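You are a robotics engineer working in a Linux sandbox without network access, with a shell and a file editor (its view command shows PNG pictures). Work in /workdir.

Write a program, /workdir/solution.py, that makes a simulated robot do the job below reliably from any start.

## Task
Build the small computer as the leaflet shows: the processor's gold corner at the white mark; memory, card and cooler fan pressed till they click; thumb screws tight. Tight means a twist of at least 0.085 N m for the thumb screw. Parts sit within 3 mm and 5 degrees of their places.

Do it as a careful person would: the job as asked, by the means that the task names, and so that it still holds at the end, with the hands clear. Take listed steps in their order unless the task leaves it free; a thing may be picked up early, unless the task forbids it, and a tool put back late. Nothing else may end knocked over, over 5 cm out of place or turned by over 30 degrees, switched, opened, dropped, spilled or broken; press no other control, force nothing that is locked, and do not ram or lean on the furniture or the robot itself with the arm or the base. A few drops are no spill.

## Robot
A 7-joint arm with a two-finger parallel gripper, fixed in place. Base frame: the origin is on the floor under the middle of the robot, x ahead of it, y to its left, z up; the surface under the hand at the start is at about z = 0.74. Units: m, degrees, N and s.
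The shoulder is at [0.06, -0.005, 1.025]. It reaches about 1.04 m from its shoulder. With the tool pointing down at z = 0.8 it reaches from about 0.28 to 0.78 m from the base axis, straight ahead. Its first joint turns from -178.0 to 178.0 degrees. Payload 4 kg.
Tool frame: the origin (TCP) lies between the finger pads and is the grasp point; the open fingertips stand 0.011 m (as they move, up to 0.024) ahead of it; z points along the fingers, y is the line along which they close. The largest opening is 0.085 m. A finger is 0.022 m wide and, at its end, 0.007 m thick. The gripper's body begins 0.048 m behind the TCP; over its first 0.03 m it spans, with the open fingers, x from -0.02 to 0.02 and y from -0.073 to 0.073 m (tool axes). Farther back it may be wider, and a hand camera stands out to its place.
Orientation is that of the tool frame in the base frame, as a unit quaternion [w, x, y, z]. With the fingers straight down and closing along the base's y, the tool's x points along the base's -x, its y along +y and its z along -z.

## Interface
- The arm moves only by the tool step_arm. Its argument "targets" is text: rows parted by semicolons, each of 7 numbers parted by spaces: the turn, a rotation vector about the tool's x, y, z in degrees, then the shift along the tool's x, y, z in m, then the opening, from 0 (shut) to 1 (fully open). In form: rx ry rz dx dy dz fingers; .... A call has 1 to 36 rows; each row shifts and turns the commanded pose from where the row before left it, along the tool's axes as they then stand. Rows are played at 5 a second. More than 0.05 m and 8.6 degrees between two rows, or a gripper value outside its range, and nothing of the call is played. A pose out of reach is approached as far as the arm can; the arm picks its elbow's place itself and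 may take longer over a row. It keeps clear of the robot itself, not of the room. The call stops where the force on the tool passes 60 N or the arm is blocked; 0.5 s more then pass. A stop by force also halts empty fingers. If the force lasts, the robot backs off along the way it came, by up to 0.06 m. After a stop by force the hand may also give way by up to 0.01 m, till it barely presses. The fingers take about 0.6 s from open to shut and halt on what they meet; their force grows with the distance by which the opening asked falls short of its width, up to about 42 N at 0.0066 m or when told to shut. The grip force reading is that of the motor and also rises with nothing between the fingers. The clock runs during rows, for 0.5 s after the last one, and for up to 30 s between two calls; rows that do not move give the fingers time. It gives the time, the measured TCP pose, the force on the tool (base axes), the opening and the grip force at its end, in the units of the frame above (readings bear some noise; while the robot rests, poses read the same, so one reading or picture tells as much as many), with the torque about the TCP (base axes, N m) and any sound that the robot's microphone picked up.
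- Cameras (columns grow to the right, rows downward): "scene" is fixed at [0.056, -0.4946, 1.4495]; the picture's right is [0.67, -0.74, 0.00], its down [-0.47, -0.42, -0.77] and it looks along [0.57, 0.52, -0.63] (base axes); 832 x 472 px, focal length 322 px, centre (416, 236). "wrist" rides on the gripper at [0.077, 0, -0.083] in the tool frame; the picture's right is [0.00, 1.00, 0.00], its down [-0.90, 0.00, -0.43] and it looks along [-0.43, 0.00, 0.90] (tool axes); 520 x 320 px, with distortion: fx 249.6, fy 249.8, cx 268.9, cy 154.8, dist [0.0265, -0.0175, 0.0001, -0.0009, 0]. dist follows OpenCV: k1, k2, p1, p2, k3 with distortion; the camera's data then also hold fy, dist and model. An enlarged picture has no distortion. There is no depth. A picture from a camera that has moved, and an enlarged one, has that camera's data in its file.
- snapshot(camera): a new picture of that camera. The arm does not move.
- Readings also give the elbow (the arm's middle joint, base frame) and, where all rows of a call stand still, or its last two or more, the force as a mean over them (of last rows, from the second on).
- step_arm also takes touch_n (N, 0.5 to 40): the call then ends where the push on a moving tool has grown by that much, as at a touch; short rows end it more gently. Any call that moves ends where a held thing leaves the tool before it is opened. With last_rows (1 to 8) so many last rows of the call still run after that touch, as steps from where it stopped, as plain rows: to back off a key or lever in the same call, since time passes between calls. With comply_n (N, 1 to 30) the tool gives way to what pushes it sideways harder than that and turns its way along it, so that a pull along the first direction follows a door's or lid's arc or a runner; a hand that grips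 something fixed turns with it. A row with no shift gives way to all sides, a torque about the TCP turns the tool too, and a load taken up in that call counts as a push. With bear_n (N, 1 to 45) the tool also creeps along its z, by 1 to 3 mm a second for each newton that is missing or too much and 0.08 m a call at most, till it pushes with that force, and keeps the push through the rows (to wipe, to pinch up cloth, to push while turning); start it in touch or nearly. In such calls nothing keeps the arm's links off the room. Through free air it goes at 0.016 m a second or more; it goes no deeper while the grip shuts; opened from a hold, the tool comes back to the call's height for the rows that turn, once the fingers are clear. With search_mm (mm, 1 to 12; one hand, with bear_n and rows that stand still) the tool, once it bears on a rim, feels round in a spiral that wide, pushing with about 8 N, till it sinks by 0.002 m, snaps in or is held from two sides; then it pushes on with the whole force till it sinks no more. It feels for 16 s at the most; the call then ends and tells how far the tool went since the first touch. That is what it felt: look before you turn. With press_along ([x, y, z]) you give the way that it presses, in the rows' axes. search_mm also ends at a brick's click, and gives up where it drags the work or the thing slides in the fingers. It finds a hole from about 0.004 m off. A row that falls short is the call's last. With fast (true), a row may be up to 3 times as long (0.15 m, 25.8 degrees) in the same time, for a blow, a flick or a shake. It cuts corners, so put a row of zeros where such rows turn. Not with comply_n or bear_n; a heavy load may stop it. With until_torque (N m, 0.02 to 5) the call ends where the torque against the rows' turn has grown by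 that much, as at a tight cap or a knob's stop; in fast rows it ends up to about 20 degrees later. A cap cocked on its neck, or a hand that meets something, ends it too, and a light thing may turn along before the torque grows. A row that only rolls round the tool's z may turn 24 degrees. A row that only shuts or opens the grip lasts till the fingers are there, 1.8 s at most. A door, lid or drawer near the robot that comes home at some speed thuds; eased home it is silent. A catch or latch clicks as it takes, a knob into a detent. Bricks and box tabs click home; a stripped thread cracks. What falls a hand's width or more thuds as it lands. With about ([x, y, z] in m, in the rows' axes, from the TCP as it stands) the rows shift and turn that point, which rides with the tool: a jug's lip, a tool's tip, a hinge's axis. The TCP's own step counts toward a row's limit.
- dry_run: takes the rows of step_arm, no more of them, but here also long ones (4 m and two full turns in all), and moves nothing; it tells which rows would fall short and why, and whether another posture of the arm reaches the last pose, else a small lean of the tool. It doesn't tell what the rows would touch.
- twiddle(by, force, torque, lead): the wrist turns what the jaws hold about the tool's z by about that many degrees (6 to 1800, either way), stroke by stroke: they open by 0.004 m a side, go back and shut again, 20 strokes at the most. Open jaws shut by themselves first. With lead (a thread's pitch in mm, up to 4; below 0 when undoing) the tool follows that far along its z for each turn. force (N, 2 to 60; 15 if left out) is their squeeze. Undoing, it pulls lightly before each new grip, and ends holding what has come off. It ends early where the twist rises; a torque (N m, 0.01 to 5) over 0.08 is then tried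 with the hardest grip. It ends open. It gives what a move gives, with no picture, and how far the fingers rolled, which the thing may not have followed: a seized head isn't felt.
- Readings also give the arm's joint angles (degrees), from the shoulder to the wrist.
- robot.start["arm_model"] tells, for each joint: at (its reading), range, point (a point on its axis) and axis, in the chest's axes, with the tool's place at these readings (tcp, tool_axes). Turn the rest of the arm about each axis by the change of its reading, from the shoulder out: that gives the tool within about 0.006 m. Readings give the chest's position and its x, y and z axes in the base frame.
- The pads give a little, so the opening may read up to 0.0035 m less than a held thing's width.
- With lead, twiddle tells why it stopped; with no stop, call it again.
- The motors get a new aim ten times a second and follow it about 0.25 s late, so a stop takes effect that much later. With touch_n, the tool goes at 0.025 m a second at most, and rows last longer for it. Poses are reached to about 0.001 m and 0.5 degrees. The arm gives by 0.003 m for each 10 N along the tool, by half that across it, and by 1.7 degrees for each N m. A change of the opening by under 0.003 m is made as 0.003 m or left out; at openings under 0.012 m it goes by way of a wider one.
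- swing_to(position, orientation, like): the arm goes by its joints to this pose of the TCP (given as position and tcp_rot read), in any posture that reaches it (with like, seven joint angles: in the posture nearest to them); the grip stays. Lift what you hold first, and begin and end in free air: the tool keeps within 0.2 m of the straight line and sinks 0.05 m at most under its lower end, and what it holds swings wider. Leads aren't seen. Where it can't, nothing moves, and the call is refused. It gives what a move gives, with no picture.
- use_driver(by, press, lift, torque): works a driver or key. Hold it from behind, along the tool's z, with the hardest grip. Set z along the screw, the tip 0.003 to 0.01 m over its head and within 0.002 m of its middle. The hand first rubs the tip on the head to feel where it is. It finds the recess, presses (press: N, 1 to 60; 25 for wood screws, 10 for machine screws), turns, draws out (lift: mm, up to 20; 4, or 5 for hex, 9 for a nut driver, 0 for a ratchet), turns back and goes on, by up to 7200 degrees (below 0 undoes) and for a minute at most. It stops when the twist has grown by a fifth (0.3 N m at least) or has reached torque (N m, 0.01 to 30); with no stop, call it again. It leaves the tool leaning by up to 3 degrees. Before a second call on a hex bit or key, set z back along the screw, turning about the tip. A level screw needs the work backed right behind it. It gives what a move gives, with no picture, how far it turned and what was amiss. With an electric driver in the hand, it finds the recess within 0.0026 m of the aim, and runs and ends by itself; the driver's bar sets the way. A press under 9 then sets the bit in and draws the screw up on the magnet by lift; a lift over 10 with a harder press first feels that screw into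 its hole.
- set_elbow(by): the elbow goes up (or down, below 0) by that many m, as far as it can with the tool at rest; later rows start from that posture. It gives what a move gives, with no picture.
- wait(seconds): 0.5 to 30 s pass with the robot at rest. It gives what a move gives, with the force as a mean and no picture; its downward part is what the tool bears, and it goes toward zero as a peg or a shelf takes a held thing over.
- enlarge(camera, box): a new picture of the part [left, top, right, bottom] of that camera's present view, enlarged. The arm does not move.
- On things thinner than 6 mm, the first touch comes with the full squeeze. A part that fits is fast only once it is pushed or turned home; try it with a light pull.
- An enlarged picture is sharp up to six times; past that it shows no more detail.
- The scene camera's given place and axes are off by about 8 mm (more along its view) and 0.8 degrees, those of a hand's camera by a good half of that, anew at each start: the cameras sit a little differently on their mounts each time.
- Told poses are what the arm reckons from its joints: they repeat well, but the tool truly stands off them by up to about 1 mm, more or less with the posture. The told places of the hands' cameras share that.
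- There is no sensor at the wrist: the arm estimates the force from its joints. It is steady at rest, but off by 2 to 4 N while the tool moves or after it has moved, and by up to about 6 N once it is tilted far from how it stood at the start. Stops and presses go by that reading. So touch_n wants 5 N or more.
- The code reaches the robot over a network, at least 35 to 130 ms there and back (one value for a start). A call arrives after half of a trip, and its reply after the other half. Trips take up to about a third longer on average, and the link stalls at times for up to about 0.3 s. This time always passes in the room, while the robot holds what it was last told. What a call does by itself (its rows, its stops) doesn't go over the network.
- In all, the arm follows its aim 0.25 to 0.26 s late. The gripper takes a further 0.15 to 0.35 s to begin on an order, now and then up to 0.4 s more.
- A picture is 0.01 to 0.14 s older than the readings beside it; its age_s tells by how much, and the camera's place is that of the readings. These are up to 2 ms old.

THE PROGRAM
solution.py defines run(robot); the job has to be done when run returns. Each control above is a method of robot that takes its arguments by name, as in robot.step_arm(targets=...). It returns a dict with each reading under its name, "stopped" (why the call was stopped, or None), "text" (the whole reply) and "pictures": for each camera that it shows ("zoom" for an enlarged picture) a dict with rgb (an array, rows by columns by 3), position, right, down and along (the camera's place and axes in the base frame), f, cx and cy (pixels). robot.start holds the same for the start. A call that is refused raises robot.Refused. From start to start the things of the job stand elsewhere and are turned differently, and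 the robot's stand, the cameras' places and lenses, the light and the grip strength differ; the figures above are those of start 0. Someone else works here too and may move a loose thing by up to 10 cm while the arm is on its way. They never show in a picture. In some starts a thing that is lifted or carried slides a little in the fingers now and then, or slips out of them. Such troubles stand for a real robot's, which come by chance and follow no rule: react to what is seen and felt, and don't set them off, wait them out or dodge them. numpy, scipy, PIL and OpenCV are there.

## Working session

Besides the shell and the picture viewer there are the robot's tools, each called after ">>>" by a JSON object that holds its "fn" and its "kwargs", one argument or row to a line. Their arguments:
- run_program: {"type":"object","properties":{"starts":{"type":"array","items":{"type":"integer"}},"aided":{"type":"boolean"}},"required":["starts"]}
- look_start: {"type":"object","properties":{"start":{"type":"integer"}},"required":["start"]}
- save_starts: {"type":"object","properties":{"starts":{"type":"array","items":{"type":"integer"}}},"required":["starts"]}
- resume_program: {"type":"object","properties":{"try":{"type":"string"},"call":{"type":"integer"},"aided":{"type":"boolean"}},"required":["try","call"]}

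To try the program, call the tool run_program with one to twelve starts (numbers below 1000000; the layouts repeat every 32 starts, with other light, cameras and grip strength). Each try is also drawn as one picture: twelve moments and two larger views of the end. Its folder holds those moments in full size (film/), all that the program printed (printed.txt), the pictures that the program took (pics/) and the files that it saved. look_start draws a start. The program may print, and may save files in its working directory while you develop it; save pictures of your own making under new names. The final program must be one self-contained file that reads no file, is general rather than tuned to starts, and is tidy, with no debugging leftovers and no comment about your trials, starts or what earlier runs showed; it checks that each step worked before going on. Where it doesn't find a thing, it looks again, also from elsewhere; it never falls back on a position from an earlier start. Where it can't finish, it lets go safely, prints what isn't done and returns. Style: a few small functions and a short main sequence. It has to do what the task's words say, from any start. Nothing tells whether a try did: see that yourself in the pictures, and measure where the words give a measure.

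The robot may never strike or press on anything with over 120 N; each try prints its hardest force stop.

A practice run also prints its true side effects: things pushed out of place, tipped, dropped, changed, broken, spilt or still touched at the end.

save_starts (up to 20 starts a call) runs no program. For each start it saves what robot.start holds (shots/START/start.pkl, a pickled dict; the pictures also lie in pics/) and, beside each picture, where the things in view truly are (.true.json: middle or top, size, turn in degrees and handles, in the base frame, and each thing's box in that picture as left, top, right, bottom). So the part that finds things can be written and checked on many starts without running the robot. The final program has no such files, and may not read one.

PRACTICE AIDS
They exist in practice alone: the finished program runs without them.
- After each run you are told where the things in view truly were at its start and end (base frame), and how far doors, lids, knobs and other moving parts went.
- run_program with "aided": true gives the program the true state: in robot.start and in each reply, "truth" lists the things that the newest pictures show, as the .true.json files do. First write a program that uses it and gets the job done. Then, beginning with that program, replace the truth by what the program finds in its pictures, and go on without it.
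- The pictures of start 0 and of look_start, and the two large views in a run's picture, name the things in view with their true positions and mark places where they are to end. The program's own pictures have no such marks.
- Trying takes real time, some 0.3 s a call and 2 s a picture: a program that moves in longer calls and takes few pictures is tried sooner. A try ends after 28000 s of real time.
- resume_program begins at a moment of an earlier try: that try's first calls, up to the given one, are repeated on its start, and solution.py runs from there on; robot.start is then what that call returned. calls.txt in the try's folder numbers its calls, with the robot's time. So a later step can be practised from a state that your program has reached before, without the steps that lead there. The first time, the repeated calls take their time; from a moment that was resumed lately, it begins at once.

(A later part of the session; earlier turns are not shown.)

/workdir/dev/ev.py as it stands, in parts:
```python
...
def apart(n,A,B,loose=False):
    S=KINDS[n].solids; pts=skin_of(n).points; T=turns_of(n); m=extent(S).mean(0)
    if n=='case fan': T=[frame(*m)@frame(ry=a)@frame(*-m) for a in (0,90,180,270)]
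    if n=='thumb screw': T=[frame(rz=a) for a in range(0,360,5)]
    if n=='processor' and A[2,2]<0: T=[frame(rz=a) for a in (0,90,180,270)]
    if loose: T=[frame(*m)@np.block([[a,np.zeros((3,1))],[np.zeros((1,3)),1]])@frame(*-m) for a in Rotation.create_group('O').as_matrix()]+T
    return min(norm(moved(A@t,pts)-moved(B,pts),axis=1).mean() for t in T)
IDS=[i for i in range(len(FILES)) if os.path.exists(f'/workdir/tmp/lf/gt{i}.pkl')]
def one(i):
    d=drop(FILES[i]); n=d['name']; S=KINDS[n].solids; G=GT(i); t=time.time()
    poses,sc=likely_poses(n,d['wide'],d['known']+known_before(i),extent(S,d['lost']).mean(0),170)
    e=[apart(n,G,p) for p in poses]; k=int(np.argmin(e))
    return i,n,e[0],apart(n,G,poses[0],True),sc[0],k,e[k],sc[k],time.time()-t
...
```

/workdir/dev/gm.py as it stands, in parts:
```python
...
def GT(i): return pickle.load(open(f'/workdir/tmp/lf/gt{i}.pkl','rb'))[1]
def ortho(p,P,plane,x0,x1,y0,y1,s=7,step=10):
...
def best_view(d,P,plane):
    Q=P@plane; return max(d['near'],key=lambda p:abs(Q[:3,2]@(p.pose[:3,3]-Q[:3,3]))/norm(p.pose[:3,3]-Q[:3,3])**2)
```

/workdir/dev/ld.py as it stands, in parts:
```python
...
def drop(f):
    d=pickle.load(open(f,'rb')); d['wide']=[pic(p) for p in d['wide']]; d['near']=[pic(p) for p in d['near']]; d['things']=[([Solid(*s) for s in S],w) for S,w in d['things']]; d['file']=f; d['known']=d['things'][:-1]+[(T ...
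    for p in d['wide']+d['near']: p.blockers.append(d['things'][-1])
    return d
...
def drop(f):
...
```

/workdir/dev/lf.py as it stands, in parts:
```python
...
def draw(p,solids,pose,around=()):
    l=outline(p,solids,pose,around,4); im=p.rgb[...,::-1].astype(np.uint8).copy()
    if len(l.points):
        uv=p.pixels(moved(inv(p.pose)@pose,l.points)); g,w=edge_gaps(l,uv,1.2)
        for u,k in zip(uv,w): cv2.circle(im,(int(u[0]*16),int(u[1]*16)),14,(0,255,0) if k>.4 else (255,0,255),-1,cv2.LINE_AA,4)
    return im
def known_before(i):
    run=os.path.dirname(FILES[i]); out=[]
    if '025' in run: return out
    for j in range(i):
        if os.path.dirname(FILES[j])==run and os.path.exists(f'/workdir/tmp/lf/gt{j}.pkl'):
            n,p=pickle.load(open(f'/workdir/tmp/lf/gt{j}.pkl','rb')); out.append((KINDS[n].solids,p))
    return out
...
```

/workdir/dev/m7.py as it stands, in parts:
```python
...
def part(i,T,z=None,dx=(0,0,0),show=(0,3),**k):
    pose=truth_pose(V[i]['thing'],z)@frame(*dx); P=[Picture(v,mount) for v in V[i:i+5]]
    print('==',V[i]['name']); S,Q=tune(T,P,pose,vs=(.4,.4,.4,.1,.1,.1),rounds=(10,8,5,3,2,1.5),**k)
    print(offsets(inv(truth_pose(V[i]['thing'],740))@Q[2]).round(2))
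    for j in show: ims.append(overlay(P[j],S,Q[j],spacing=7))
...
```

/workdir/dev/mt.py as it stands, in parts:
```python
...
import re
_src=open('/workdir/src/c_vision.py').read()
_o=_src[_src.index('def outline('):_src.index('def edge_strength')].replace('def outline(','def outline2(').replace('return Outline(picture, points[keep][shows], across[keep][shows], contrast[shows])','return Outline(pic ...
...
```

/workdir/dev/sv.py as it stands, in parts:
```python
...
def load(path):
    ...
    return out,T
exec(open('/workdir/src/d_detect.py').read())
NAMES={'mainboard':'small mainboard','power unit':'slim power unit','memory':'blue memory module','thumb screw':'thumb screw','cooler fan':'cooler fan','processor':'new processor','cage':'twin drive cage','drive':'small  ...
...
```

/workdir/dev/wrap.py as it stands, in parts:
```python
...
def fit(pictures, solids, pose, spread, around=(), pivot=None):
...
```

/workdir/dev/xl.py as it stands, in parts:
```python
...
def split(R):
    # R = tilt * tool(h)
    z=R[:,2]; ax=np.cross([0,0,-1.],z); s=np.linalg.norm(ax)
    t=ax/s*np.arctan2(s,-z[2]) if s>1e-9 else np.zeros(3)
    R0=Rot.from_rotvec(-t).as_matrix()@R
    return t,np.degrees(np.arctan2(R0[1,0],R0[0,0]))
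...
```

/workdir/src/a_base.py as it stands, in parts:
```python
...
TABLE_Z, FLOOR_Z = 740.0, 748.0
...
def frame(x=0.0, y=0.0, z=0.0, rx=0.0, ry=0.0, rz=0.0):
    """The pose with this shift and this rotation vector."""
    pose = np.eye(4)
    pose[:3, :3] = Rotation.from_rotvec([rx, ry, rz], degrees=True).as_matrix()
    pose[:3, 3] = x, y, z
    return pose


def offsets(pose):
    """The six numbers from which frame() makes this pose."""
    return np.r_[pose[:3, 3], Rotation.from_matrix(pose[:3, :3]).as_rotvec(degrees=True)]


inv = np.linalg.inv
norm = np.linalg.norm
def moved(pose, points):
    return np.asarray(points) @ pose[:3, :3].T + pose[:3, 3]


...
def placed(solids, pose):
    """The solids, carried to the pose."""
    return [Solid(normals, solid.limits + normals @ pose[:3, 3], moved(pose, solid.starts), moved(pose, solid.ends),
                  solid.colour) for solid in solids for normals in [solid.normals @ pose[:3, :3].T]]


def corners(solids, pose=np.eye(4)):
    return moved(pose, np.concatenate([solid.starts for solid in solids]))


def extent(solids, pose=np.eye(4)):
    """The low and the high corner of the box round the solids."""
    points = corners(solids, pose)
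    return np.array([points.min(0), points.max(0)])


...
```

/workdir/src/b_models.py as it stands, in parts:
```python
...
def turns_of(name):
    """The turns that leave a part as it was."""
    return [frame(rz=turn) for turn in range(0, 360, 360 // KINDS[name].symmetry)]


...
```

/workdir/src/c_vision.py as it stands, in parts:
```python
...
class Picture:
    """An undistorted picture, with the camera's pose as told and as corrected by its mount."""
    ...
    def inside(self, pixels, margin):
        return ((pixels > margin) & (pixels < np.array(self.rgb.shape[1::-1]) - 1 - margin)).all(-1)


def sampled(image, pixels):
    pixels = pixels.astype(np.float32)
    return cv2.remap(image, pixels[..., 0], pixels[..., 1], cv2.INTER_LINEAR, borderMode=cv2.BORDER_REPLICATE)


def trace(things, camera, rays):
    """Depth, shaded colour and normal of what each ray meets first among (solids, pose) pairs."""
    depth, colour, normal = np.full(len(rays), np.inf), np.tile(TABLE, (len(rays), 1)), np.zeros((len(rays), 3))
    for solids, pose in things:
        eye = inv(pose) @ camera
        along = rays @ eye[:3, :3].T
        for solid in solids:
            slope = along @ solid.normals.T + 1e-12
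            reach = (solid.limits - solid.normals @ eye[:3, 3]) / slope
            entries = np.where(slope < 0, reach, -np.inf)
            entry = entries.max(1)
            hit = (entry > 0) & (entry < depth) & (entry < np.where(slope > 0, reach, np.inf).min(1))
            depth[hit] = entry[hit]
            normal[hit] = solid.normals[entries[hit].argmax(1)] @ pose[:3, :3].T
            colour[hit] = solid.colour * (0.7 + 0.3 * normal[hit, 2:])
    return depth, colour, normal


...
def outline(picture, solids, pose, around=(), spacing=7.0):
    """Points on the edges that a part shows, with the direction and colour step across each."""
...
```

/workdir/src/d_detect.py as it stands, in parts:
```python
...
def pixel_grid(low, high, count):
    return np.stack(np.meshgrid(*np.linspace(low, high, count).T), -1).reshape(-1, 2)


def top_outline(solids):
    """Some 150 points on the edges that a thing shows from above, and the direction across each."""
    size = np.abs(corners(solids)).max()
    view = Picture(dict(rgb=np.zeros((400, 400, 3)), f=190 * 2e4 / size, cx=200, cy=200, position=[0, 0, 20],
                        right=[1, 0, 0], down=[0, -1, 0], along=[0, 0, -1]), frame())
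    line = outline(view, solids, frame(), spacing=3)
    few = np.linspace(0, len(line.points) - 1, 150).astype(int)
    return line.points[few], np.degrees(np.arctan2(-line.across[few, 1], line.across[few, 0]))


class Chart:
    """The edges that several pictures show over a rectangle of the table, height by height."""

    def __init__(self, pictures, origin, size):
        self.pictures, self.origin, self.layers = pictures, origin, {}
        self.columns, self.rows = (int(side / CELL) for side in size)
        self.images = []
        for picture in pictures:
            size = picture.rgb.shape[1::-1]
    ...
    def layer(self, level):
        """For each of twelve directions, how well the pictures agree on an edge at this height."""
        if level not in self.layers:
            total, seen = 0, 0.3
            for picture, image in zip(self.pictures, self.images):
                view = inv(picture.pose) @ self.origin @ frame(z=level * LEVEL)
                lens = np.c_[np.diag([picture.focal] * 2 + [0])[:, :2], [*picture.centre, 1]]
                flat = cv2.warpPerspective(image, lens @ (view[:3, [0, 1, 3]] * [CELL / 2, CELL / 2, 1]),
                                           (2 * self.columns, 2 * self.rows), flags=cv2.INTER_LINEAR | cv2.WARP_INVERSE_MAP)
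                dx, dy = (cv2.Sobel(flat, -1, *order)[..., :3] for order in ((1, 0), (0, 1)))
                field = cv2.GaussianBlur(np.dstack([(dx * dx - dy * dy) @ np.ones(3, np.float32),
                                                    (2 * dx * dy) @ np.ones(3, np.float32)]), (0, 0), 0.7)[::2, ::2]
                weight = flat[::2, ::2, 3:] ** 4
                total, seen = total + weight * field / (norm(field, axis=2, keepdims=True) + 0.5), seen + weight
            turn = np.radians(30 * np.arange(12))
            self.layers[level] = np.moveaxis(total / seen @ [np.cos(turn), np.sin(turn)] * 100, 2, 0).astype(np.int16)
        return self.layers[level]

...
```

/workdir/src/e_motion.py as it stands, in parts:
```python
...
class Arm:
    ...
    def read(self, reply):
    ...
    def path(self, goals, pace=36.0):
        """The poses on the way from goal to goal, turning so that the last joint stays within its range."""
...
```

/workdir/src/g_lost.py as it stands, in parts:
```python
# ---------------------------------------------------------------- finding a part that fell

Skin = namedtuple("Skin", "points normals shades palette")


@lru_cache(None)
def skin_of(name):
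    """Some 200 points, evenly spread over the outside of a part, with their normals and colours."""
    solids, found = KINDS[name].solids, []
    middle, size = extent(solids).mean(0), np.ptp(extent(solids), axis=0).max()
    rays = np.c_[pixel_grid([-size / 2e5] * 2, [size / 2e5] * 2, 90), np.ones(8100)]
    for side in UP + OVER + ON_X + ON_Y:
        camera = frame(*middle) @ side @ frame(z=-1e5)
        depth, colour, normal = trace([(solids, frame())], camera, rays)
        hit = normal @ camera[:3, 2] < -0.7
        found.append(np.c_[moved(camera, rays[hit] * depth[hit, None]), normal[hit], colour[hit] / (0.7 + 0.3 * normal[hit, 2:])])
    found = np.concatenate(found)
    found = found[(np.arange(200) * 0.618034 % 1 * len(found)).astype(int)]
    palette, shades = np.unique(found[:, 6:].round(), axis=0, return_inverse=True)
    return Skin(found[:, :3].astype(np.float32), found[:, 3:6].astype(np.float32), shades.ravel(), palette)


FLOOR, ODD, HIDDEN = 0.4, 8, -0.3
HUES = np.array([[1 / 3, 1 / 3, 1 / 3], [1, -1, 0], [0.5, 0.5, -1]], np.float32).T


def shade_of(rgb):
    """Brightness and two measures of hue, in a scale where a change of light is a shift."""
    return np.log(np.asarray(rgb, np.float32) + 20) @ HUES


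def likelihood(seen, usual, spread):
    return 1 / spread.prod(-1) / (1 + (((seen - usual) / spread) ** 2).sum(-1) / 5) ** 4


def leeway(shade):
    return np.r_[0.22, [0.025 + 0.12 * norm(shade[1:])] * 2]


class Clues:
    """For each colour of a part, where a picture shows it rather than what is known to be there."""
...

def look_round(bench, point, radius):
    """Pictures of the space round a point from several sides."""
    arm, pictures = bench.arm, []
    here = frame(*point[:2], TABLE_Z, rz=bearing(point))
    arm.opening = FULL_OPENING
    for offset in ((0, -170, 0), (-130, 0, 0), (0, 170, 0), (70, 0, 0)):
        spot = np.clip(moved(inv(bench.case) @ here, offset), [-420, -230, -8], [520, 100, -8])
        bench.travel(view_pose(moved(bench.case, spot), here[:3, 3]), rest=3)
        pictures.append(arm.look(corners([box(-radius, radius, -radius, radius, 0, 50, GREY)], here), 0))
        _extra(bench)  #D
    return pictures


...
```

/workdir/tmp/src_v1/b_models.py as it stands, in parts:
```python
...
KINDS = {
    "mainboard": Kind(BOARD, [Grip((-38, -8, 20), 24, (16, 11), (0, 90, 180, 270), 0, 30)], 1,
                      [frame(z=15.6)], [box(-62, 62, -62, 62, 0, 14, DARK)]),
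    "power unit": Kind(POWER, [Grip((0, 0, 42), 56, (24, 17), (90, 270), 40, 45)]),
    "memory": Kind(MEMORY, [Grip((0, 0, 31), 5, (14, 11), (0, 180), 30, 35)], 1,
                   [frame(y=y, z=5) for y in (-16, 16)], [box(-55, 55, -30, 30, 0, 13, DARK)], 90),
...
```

```bash
cd /workdir && python - <<'EOF'
s=open('src/g_lost.py').read()
b=s.index('def look_round')
new='''# ---------------------------------------------------------------- finding a part that fell

Aspects = namedtuple("Aspects", "directions spots normals shades area points across length")
HUES = np.array([[1 / 3, 1 / 3, 1 / 3], [1, -1, 0], [0.5, 0.5, -1]], np.float32).T
QUARTER_TURNS = np.array([frame(0, 0, 0, *turn) for turn in Rotation.create_group("O").as_rotvec(degrees=True)])
ODD, CAP, EDGE, NPT = 8, 2.0, 2.0, 120


def palette_of(name):
    return np.unique([solid.colour for solid in KINDS[name].solids], axis=0)


@lru_cache(None)
def aspects_of(name):
    """How a part looks from many directions: spots on its faces and points on its edges, about its middle."""
    solids = placed(KINDS[name].solids, frame(*-extent(KINDS[name].solids).mean(0)))
    picks, aspects = np.arange(NPT) * 0.618034 % 1, []
    for k, height in enumerate(np.linspace(-0.995, 0.995, 200)):
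        camera = frame(rz=137.508 * k) @ frame(ry=np.degrees(np.arccos(height))) @ frame(rz=23) @ frame(z=400, rx=180)
        view = plain_view(camera, norm(corners(solids), axis=1).max())
        seen = view.pixels(corners(solids, inv(camera)))
        rays = view.rays(pixel_grid(seen.min(0), seen.max(0), 50))
        depth, colour, normal = trace([(solids, frame())], camera, rays)
        hits, line = np.flatnonzero(depth < np.inf), outline(view, solids, frame(), spacing=8)
        some, few = hits[(picks * len(hits)).astype(int)], (picks * len(line.points)).astype(int)
        shades = norm(colour[some, None] / shading(normal[some, None]) - palette_of(name), axis=2).argmin(1)
        aspects.append((-camera[:3, 2], moved(camera, rays[some] * depth[some, None]).T, normal[some].T, shades,
                        len(hits) * np.ptp(seen, axis=0).prod(), line.points[few].T, camera[:3, :2] @ line.across[few].T, len(line.points)))
    aspects = Aspects(*(np.array(field, np.float32) for field in zip(*aspects)))
    return aspects._replace(area=aspects.area / aspects.area.max(), length=aspects.length / aspects.length.max())


def shade_of(rgb):
    """Brightness and two measures of hue, in a scale where a change of light is a shift."""
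    return np.log(np.asarray(rgb, np.float32) + 20) @ HUES


def likelihood(seen, usual, spread):
    return 1 / spread.prod(-1) / (1 + (((seen - usual) / spread) ** 2).sum(-1) / 5) ** 4


def leeway(shade):
    return np.r_[0.22, [0.025 + 0.12 * norm(shade[1:])] * 2]


def explained(seen, colour, clear):
    """How well each pixel goes with the others that should show the same known surface."""
    usual, spread, surfaces = shade_of(colour), np.zeros(seen.shape), colour.round() @ [1, 500, 250000]
    for surface in np.unique(surfaces):
        these = surfaces == surface
        shade = usual[these][0]
        misses = seen[these & clear] - shade
        misses = np.r_[misses[norm(misses / leeway(shade), axis=1) < 3], np.outer([-1, 0, 1] * 10, leeway(shade))]
        usual[these] += np.median(misses, 0)
        spread[these] = 1.5 * np.median(abs(misses - np.median(misses, 0)), 0) + [0.03, 0.01, 0.01]
    return np.max([likelihood(seen, np.roll(usual, shift, (0, 1)), np.roll(spread, shift, (0, 1)))
                   for shift in product((-1, 0, 1), repeat=2)], 0)


class Clues:
    """The edges in a picture, and where it shows one of a part's colours rather than the things known to be there."""

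    def __init__(self, picture, name, things):
        self.picture, self.aspects = picture, aspects_of(name)
        columns, rows = np.array(picture.rgb.shape[1::-1]) // 2
        rays = picture.rays(np.stack(np.meshgrid(range(columns), range(rows)), -1).reshape(-1, 2) * 2 + 0.5)
        depth, colour, _ = (np.reshape(field, (rows, columns, -1)) for field in trace(things, picture.pose, rays))
        hidden = trace(picture.blockers, picture.pose, rays)[0].reshape(rows, columns) <= depth[..., 0]
        clear = cv2.dilate(hidden.astype(np.uint8), None, iterations=2, borderValue=1) == 0
        self.depth = np.where(clear, cv2.dilate(depth, None) + 4, 0)
        rgb = picture.rgb[:2 * rows, :2 * columns]
        seen = shade_of(cv2.resize(rgb, (columns, rows), interpolation=cv2.INTER_AREA))
        seen -= np.median((seen - shade_of(colour))[clear], 0)
        known = explained(seen, colour, clear) + ODD
        self.gains = np.array([np.clip(np.log(likelihood(seen, shade, leeway(shade)) / known) / CAP, -1, 1) * clear
                               for colour in palette_of(name) for shade in shade_of([0.55 * colour, colour])], np.float32)
        self.edges = edge_field(np.log(cv2.GaussianBlur(rgb, (0, 0), 0.6) + 30))

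    def blur(self, width):
        """Spreads the clues over so many mm; the wider, the less a pixel counts against the part."""
        pixels = max(width * self.picture.focal / 700, 0.4)
        self.colours = np.array([cv2.GaussianBlur(gain, (0, 0), pixels) for gain in self.gains])
        self.field = cv2.GaussianBlur(self.edges, (0, 0), pixels) * np.sqrt(1 + pixels)

    def spots(self, views, points):
        """The rows and columns where points appear, and whether they are in sight."""
        points = views[:, :3, :3] @ points + views[:, :3, 3:]
        u, v = (np.clip((points[:, k] / points[:, 2] * self.picture.focal + self.picture.centre[k] + 0.5) / 2, 0, side - 1).astype(int)
                for k, side in enumerate(self.depth.shape[::-1]))
        return v, u, points[:, 2] < self.depth[v, u]

    def scores(self, poses, count, lenience):
        """How much better the picture is explained with the part's middle in each pose, by so many of its points."""
        views, aspects = (inv(self.picture.pose) @ poses).astype(np.float32), self.aspects
        k = (np.einsum("nji,nj->ni", views[:, :3, :3], -views[:, :3, 3]) @ aspects.directions.T).argmax(1)
        v, u, shows = self.spots(views, aspects.spots[k, :, :count])
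        lit = (poses[:, 2:3, :3].astype(np.float32) @ aspects.normals[k, :, :count])[:, 0] > 0.6
        colours = (self.colours[2 * aspects.shades[k, :count].astype(int) + lit, v, u] + lenience) * shows
        v, u, shows = self.spots(views, aspects.points[k, :, :count])
        x, y = np.moveaxis(views[:, :2, :3] @ aspects.across[k, :, :count], 1, 0)
        edges = (self.field[v, u, 0] * (x * x - y * y) + self.field[v, u, 1] * 2 * x * y) * shows
        return colours.mean(1) * aspects.area[k] + EDGE * (1 - lenience) * edges.mean(1) * aspects.length[k]


class Ground:
    """The height of what is known to stand on the table, round a point."""

    def __init__(self, things, point, radius):
        self.low, side = point[:2] - radius, int(radius)
        rays = np.c_[pixel_grid([-radius / 1e6] * 2, [radius / 1e6] * 2, side) * [1, -1], np.ones(side ** 2)]
        height = np.maximum(1e6 - trace(things, frame(*point[:2], 1e6, rx=180), rays)[0], TABLE_Z).reshape(side, side)
        self.under, self.over = cv2.erode(height, None), cv2.dilate(height, None, iterations=2)

    def settled(self, poses, points):
        """The poses, raised or lowered so that the points neither sink into the ground nor float over it."""
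        spots = poses[:, :3, :3] @ points.T + poses[:, :3, 3:]
        u, v = (np.clip((spots[:, k] - self.low[k]) / 2, 0, len(self.under) - 1).astype(int) for k in (0, 1))
        poses[:, 2, 3] += np.clip(0, (self.under[v, u] - spots[:, 2]).max(1) - 2, (self.over[v, u] - spots[:, 2]).max(1) + 2)
        return poses


def varied(poses, shifts, turns):
    poses = poses.copy()
    poses[:, :3, :3] = Rotation.from_rotvec(turns, degrees=True).as_matrix() @ poses[:, :3, :3]
    poses[:, :3, 3] += shifts
    return poses


def likely_poses(name, pictures, things, last, radius):
    """The poses round its last one in which a part best explains what the known things leave unexplained."""
    solids, random = KINDS[name].solids, np.random.default_rng(0)
    middle, size = frame(*extent(solids).mean(0)), norm(np.ptp(extent(solids), axis=0))
    last, outside = last @ middle, corners(solids, inv(middle))
    clues, ground = [Clues(picture, name, things) for picture in pictures], Ground(things, last[:3, 3], radius + size)
    feet = np.r_[aspects_of(name).spots[::3, :, 7], outside[np.unique((random.normal(size=(200, 3)) @ outside.T).argmax(1))]]

    def rate(poses, width):
        for clue in clues:
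            clue.blur(width * size / 2)
        return np.concatenate([sum(clue.scores(ground.settled(some, feet), 40 if width > 0.1 else NPT, min(5 * width, 0.9)) for clue in clues)
                               for some in np.array_split(poses, 1 + len(poses) // 500)]) / len(clues)

    def climb(poses, widths):
        for width in widths:
            steps = random.normal(size=(len(poses) * 24, 6)) * width * random.choice([0.4, 1, 2], (len(poses) * 24, 1))
            steps[::24] = 0
            tries = varied(np.repeat(poses, 24, 0), steps[:, :3] * size / 2, steps[:, 3:] * 90)
            scores = rate(tries, width).reshape(-1, 24)
            order = np.argsort(-scores.max(1))[:max(int(0.85 * len(poses)), 30)]
            poses, scores = tries[24 * order + scores.argmax(1)[order]], scores.max(1)[order]
        return poses, scores

    count = 50000
    anyhow = varied(QUARTER_TURNS[random.integers(24, size=count)], last[:3, 3] + random.uniform(-radius, radius, (count, 3)),
                    random.normal(size=(count, 3)) * random.choice([2, 25], (count, 1)))
    anyhow = varied(anyhow, 0, random.uniform(-180, 180, (count, 1)) * [0, 0, 1])
    alike = varied(np.tile(last, (count // 10, 1, 1)), random.normal(size=(count // 10, 3)) * 25, random.normal(size=(count // 10, 3)) * 10)
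    poses = np.concatenate([some[np.argsort(-rate(some, 0.2))[:keep]] for some, keep in ((anyhow, 350), (alike, 50))])
    poses, _ = climb(poses, np.geomspace(0.2, 0.03, 14))
    poses, scores = climb(np.r_[poses, np.tile(poses[0] @ QUARTER_TURNS, (5, 1, 1))], np.geomspace(0.1, 0.006, 16))
    return poses @ inv(middle), scores


'''
open('src/g_lost.py','w').write(new+s[b:])
s=open('src/c_vision.py').read()
s=s.replace('''def trace(things''','''def plain_view(camera, radius):
    """An empty picture from this camera pose that just takes in a ball round the origin."""
    return Picture(dict(rgb=np.zeros((400, 400, 3)), f=190 * norm(camera[:3, 3]) / radius, cx=200, cy=200, position=camera[:3, 3] / 1000,
                        right=camera[:3, 0], down=camera[:3, 1], along=camera[:3, 2]), frame())


def shading(normals):
    return 0.7 + 0.3 * normals[..., 2:]


def trace(things''').replace("solid.colour * (0.7 + 0.3 * normal[hit, 2:])","solid.colour * shading(normal[hit])")
open('src/c_vision.py','w').write(s)
s=open('src/d_detect.py').read()
s=s.replace('''    size = np.abs(corners(solids)).max()
    view = Picture(dict(rgb=np.zeros((400, 400, 3)), f=190 * 2e4 / size, cx=200, cy=200, position=[0, 0, 20],
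                        right=[1, 0, 0], down=[0, -1, 0], along=[0, 0, -1]), frame())
    line = outline(view, solids, frame(), spacing=3)
''','''    line = outline(plain_view(frame(z=2e4, rx=180), np.abs(corners(solids)).max()), solids, frame(), spacing=3)
''')
s=s.replace('''                dx, dy = (cv2.Sobel(flat, -1, *order)[..., :3] for order in ((1, 0), (0, 1)))
                field = cv2.GaussianBlur(np.dstack([(dx * dx - dy * dy) @ np.ones(3, np.float32),
                                                    (2 * dx * dy) @ np.ones(3, np.float32)]), (0, 0), 0.7)[::2, ::2]
                weight = flat[::2, ::2, 3:] ** 4
                total, seen = total + weight * field / (norm(field, axis=2, keepdims=True) + 0.5), seen + weight
''','''                weight = flat[::2, ::2, 3:] ** 4
                total, seen = total + weight * edge_field(flat), seen + weight
''')
s=s.replace('''class Chart:''','''def edge_field(image):
    """At every other pixel, the doubled direction across an edge, as a vector that is the longer the clearer the edge."""
    dx, dy = (cv2.Sobel(image, -1, *order)[..., :3] for order in ((1, 0), (0, 1)))
    field = cv2.GaussianBlur(np.dstack([part @ np.ones(3, np.float32) for part in (dx * dx - dy * dy, 2 * dx * dy)]), (0, 0), 0.7)[::2, ::2]
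    return field / (norm(field, axis=2, keepdims=True) + 0.5)


class Chart:''')
open('src/d_detect.py','w').write(s)
s=open('dev/ev.py').read()
s=s.replace("pts=skin_of(n).points","pts=aspects_of(n).spots[:,:,3]+extent(S).mean(0)").replace("extent(S,d['lost']).mean(0),170","d['lost'],170")
open('dev/ev.py','w').write(s)
EOF
export OMP_NUM_THREADS=1 OPENBLAS_NUM_THREADS=1; timeout 570 python dev/ev.py 1 5 8 9 11 12 14 17 23 29 31 42 46 50 53 65 66 70 74 78 81 82 6 7 2>&1 | cut -c1-130
```

```text
1 proces err 10.8 (box 7.3) sc 1.35 | nearest #9 err 10.3 sc 1.33
8 proces err 3.4 (box 3.4) sc 1.49 | nearest #0 err 3.4 sc 1.49
12 memory err 18.8 (box 9.6) sc 1.27 | nearest #28 err 17.9 sc 1.20
17 case f err 36.4 (box 1.2) sc 2.46 | nearest #20 err 36.2 sc 2.43
31 drive err 82.7 (box 1.1) sc 1.27 | nearest #27 err 1.3 sc 1.23
46 drive err 44.2 (box 32.5) sc 0.69 | nearest #24 err 18.3 sc 0.59
53 memory err 17.6 (box 4.8) sc 1.14 | nearest #10 err 16.8 sc 1.09
81 memory err 16.9 (box 3.1) sc 1.28 | nearest #14 err 16.8 sc 1.26
82 memory err 11.5 (box 11.5) sc 1.13 | nearest #7 err 8.8 sc 1.09
ok<3 15 ok<6 16 of 24 t 10.5 min sc [np.float64(1.1), np.float64(1.22), np.float64(1.36), np.float64(1.49), np.float64(1.52), np.f
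```

```bash
cd /workdir && python - <<'EOF'
s=open('src/g_lost.py').read()
s=s.replace('''def look_round''','''def turn_between(name, pose, other):
    """By how many degrees two poses of a part differ."""
    return min(norm(offsets(inv(other) @ pose @ turn)[3:]) for turn in turns_of(name))


def distinct(name, poses, scores):
    """The best of the poses, and those that differ from it and score nearly as well."""
    chosen, middle = [], extent(KINDS[name].solids).mean(0)
    for pose in poses[scores > scores[0] - 0.25]:
        if all(turn_between(name, pose, other) > 15 or norm(moved(pose, middle) - moved(other, middle)) > 8 for other in chosen):
            chosen.append(pose)
    return chosen[:10]


def colour_misses(picture, solids, poses, things):
    """For each of a part's possible poses, the area over which the picture shows other colours than it should."""
    seen = np.concatenate([corners(solids, inv(picture.pose) @ pose) for pose in poses])
    low, high = picture.pixels(seen).min(0), picture.pixels(seen).max(0)
    pixels = pixel_grid(low, high, 160)
    pixels = pixels[picture.inside(pixels, 1)]
    pixels = pixels[trace(picture.blockers, picture.pose, picture.rays(pixels))[0] > seen[:, 2].min()]
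    if len(pixels) < 500:
        return np.zeros(len(poses))
    depth, behind, _ = trace(things, picture.pose, picture.rays(pixels))
    shades = shade_of(sampled(cv2.GaussianBlur(picture.rgb, (0, 0), 0.8), pixels[None])[0])
    misses = np.array([shades - shade_of(np.where((own < depth)[:, None], colour, behind))
                       for own, colour, _ in (trace([(solids, pose)], picture.pose, picture.rays(pixels)) for pose in poses)])
    misses = (misses - np.median(misses, (0, 1))) / [0.7, 0.2, 0.2]
    return np.minimum((misses ** 2).sum(2), 1).sum(1) * (high - low).prod() * (seen[:, 2].mean() / picture.focal / 160) ** 2


def best_pose(name, pictures, things, poses, last):
    """Of a part's possible poses, the one that close pictures bear out best; in doubt the one that is most like its last."""
    solids = KINDS[name].solids
    poses, matches = zip(*(fit(pictures, solids, pose, [2, 2, 2, 3, 3, 3], things) for pose in poses))
    misses = np.mean([colour_misses(picture, solids, poses, things) for picture in pictures], 0)
    _dbg.append((misses - misses.min(), np.array(matches), poses))  #D
    best = np.argmin(misses + [turn_between(name, pose, last) / 30 for pose in poses])
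    return poses[best], matches[best]


def look_round''')
open('src/g_lost.py','w').write(s)
EOF
cat > dev/ev2.py <<'EOF'
exec(open('/workdir/dev/ev.py').read().split('def one')[0])
_dbg=[]
def one(i):
    d=drop(FILES[i]); n=d['name']; S=KINDS[n].solids; G=GT(i); t=time.time(); K=d['known']+known_before(i); f=f'/workdir/tmp/lf/c{i}.pkl'
    if os.environ.get('CACHE') and os.path.exists(f): poses,sc=pickle.load(open(f,'rb'))
    else: poses,sc=likely_poses(n,d['wide'],K,d['lost'],170); pickle.dump((poses,sc),open(f,'wb'))
    C=distinct(n,poses,sc); P,m=best_pose(n,d['near'],K,C,d['lost']); mi,ma,Q=_dbg[-1]
    cv2.imwrite(f'/workdir/tmp/lf/r{i}.png',draw(d['near'][1],S,P,K)); pickle.dump(P,open(f'/workdir/tmp/lf/r{i}.pkl','wb'))
    return i,n,apart(n,G,P),m,sc[0],np.array([apart(n,G,q) for q in Q]).round(0),mi.round(0),ma,time.time()-t
if __name__=='__main__':
    with mp.Pool(2) as pool: R=pool.map(one,[int(a) for a in sys.argv[1:]] or IDS,1)
    for r in R:
        if r[2]>1.5: print('%d %s err %.1f m %.2f sc %.2f | e'%(r[0],r[1][:6],*r[2:5]),r[5],'miss',r[6],'m',r[7])
    print('ok<1.5',sum(r[2]<1.5 for r in R),'ok<3',sum(r[2]<3 for r in R),'of',len(R),'t %.1f'%np.mean([r[-1] for r in R]),'min sc',np.sort([r[4] for r in R if r[2]<3])[:8],'min m',np.sort([r[3] for r in R if r[2]<3])[:8])
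EOF
export OMP_NUM_THREADS=1 OPENBLAS_NUM_THREADS=1; python dev/ev2.py > tmp/ev2.log 2>&1; cut -c1-200 tmp/ev2.log
```

```text
1 proces err 10.8 m 0.71 sc 1.35 | e [11. 11. 13. 12.] miss [ 0.  0. 53. 24.] m [0.71 0.71 0.54 0.54]
2 drive err 82.6 m 0.86 sc 1.76 | e [83.] miss [0.] m [0.86]
12 memory err 20.0 m 0.37 sc 1.27 | e [20. 92.] miss [  0. 117.] m [0.37 0.45]
17 case f err 36.5 m 0.91 sc 2.46 | e [36. 36. 36.] miss [0. 0. 0.] m [0.91 0.91 0.91]
22 proces err 2.4 m 0.26 sc 1.49 | e [2.] miss [0.] m [0.26]
30 case f err 36.4 m 0.76 sc 2.45 | e [36. 36. 36. 36.] miss [0. 0. 0. 0.] m [0.75 0.76 0.76 0.76]
44 case f err 36.4 m 0.73 sc 2.10 | e [36. 36. 36. 36.] miss [0. 0. 0. 0.] m [0.73 0.73 0.72 0.73]
46 drive err 50.5 m 0.28 sc 0.69 | e [45. 50. 17. 49.] miss [309.   0. 938. 154.] m [0.26 0.28 0.22 0.29]
51 cooler err 3.3 m 0.67 sc 1.54 | e [33.  3.] miss [124.   0.] m [0.59 0.67]
53 memory err 91.7 m 0.33 sc 1.14 | e [18. 21. 18. 92. 22.] miss [ 63.  55.   1.   0. 101.] m [0.36 0.29 0.34 0.33 0.35]
67 memory err 17.7 m 0.42 sc 1.27 | e [18. 18. 91.] miss [ 0. 18. 56.] m [0.42 0.37 0.37]
72 case f err 36.5 m 0.72 sc 2.37 | e [36. 36.] miss [1. 0.] m [0.72 0.71]
77 proces err 1.7 m 0.43 sc 1.51 | e [2. 4. 2.] miss [ 0. 40.  5.] m [0.43 0.24 0.35]
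81 memory err 16.8 m 0.46 sc 1.28 | e [17. 92. 22.] miss [ 0. 37. 30.] m [0.46 0.47 0.37]
82 memory err 8.2 m 0.45 sc 1.13 | e [ 11. 214. 216.   8. 207.] miss [251. 896. 908.   0. 903.] m [0.39 0.48 0.52 0.45 0.49]
86 case f err 36.4 m 0.70 sc 1.94 | e [36. 36. 36. 36.] miss [0. 0. 0. 0.] m [0.69 0.69 0.7  0.71]
ok<1.5 65 ok<3 67 of 81 t 13.4 min sc [0.85 0.99 1.   1.02 1.02 1.05 1.08 1.1 ] min m [0.26 0.38 0.43 0.46 0.46 0.48 0.49 0.53]
```

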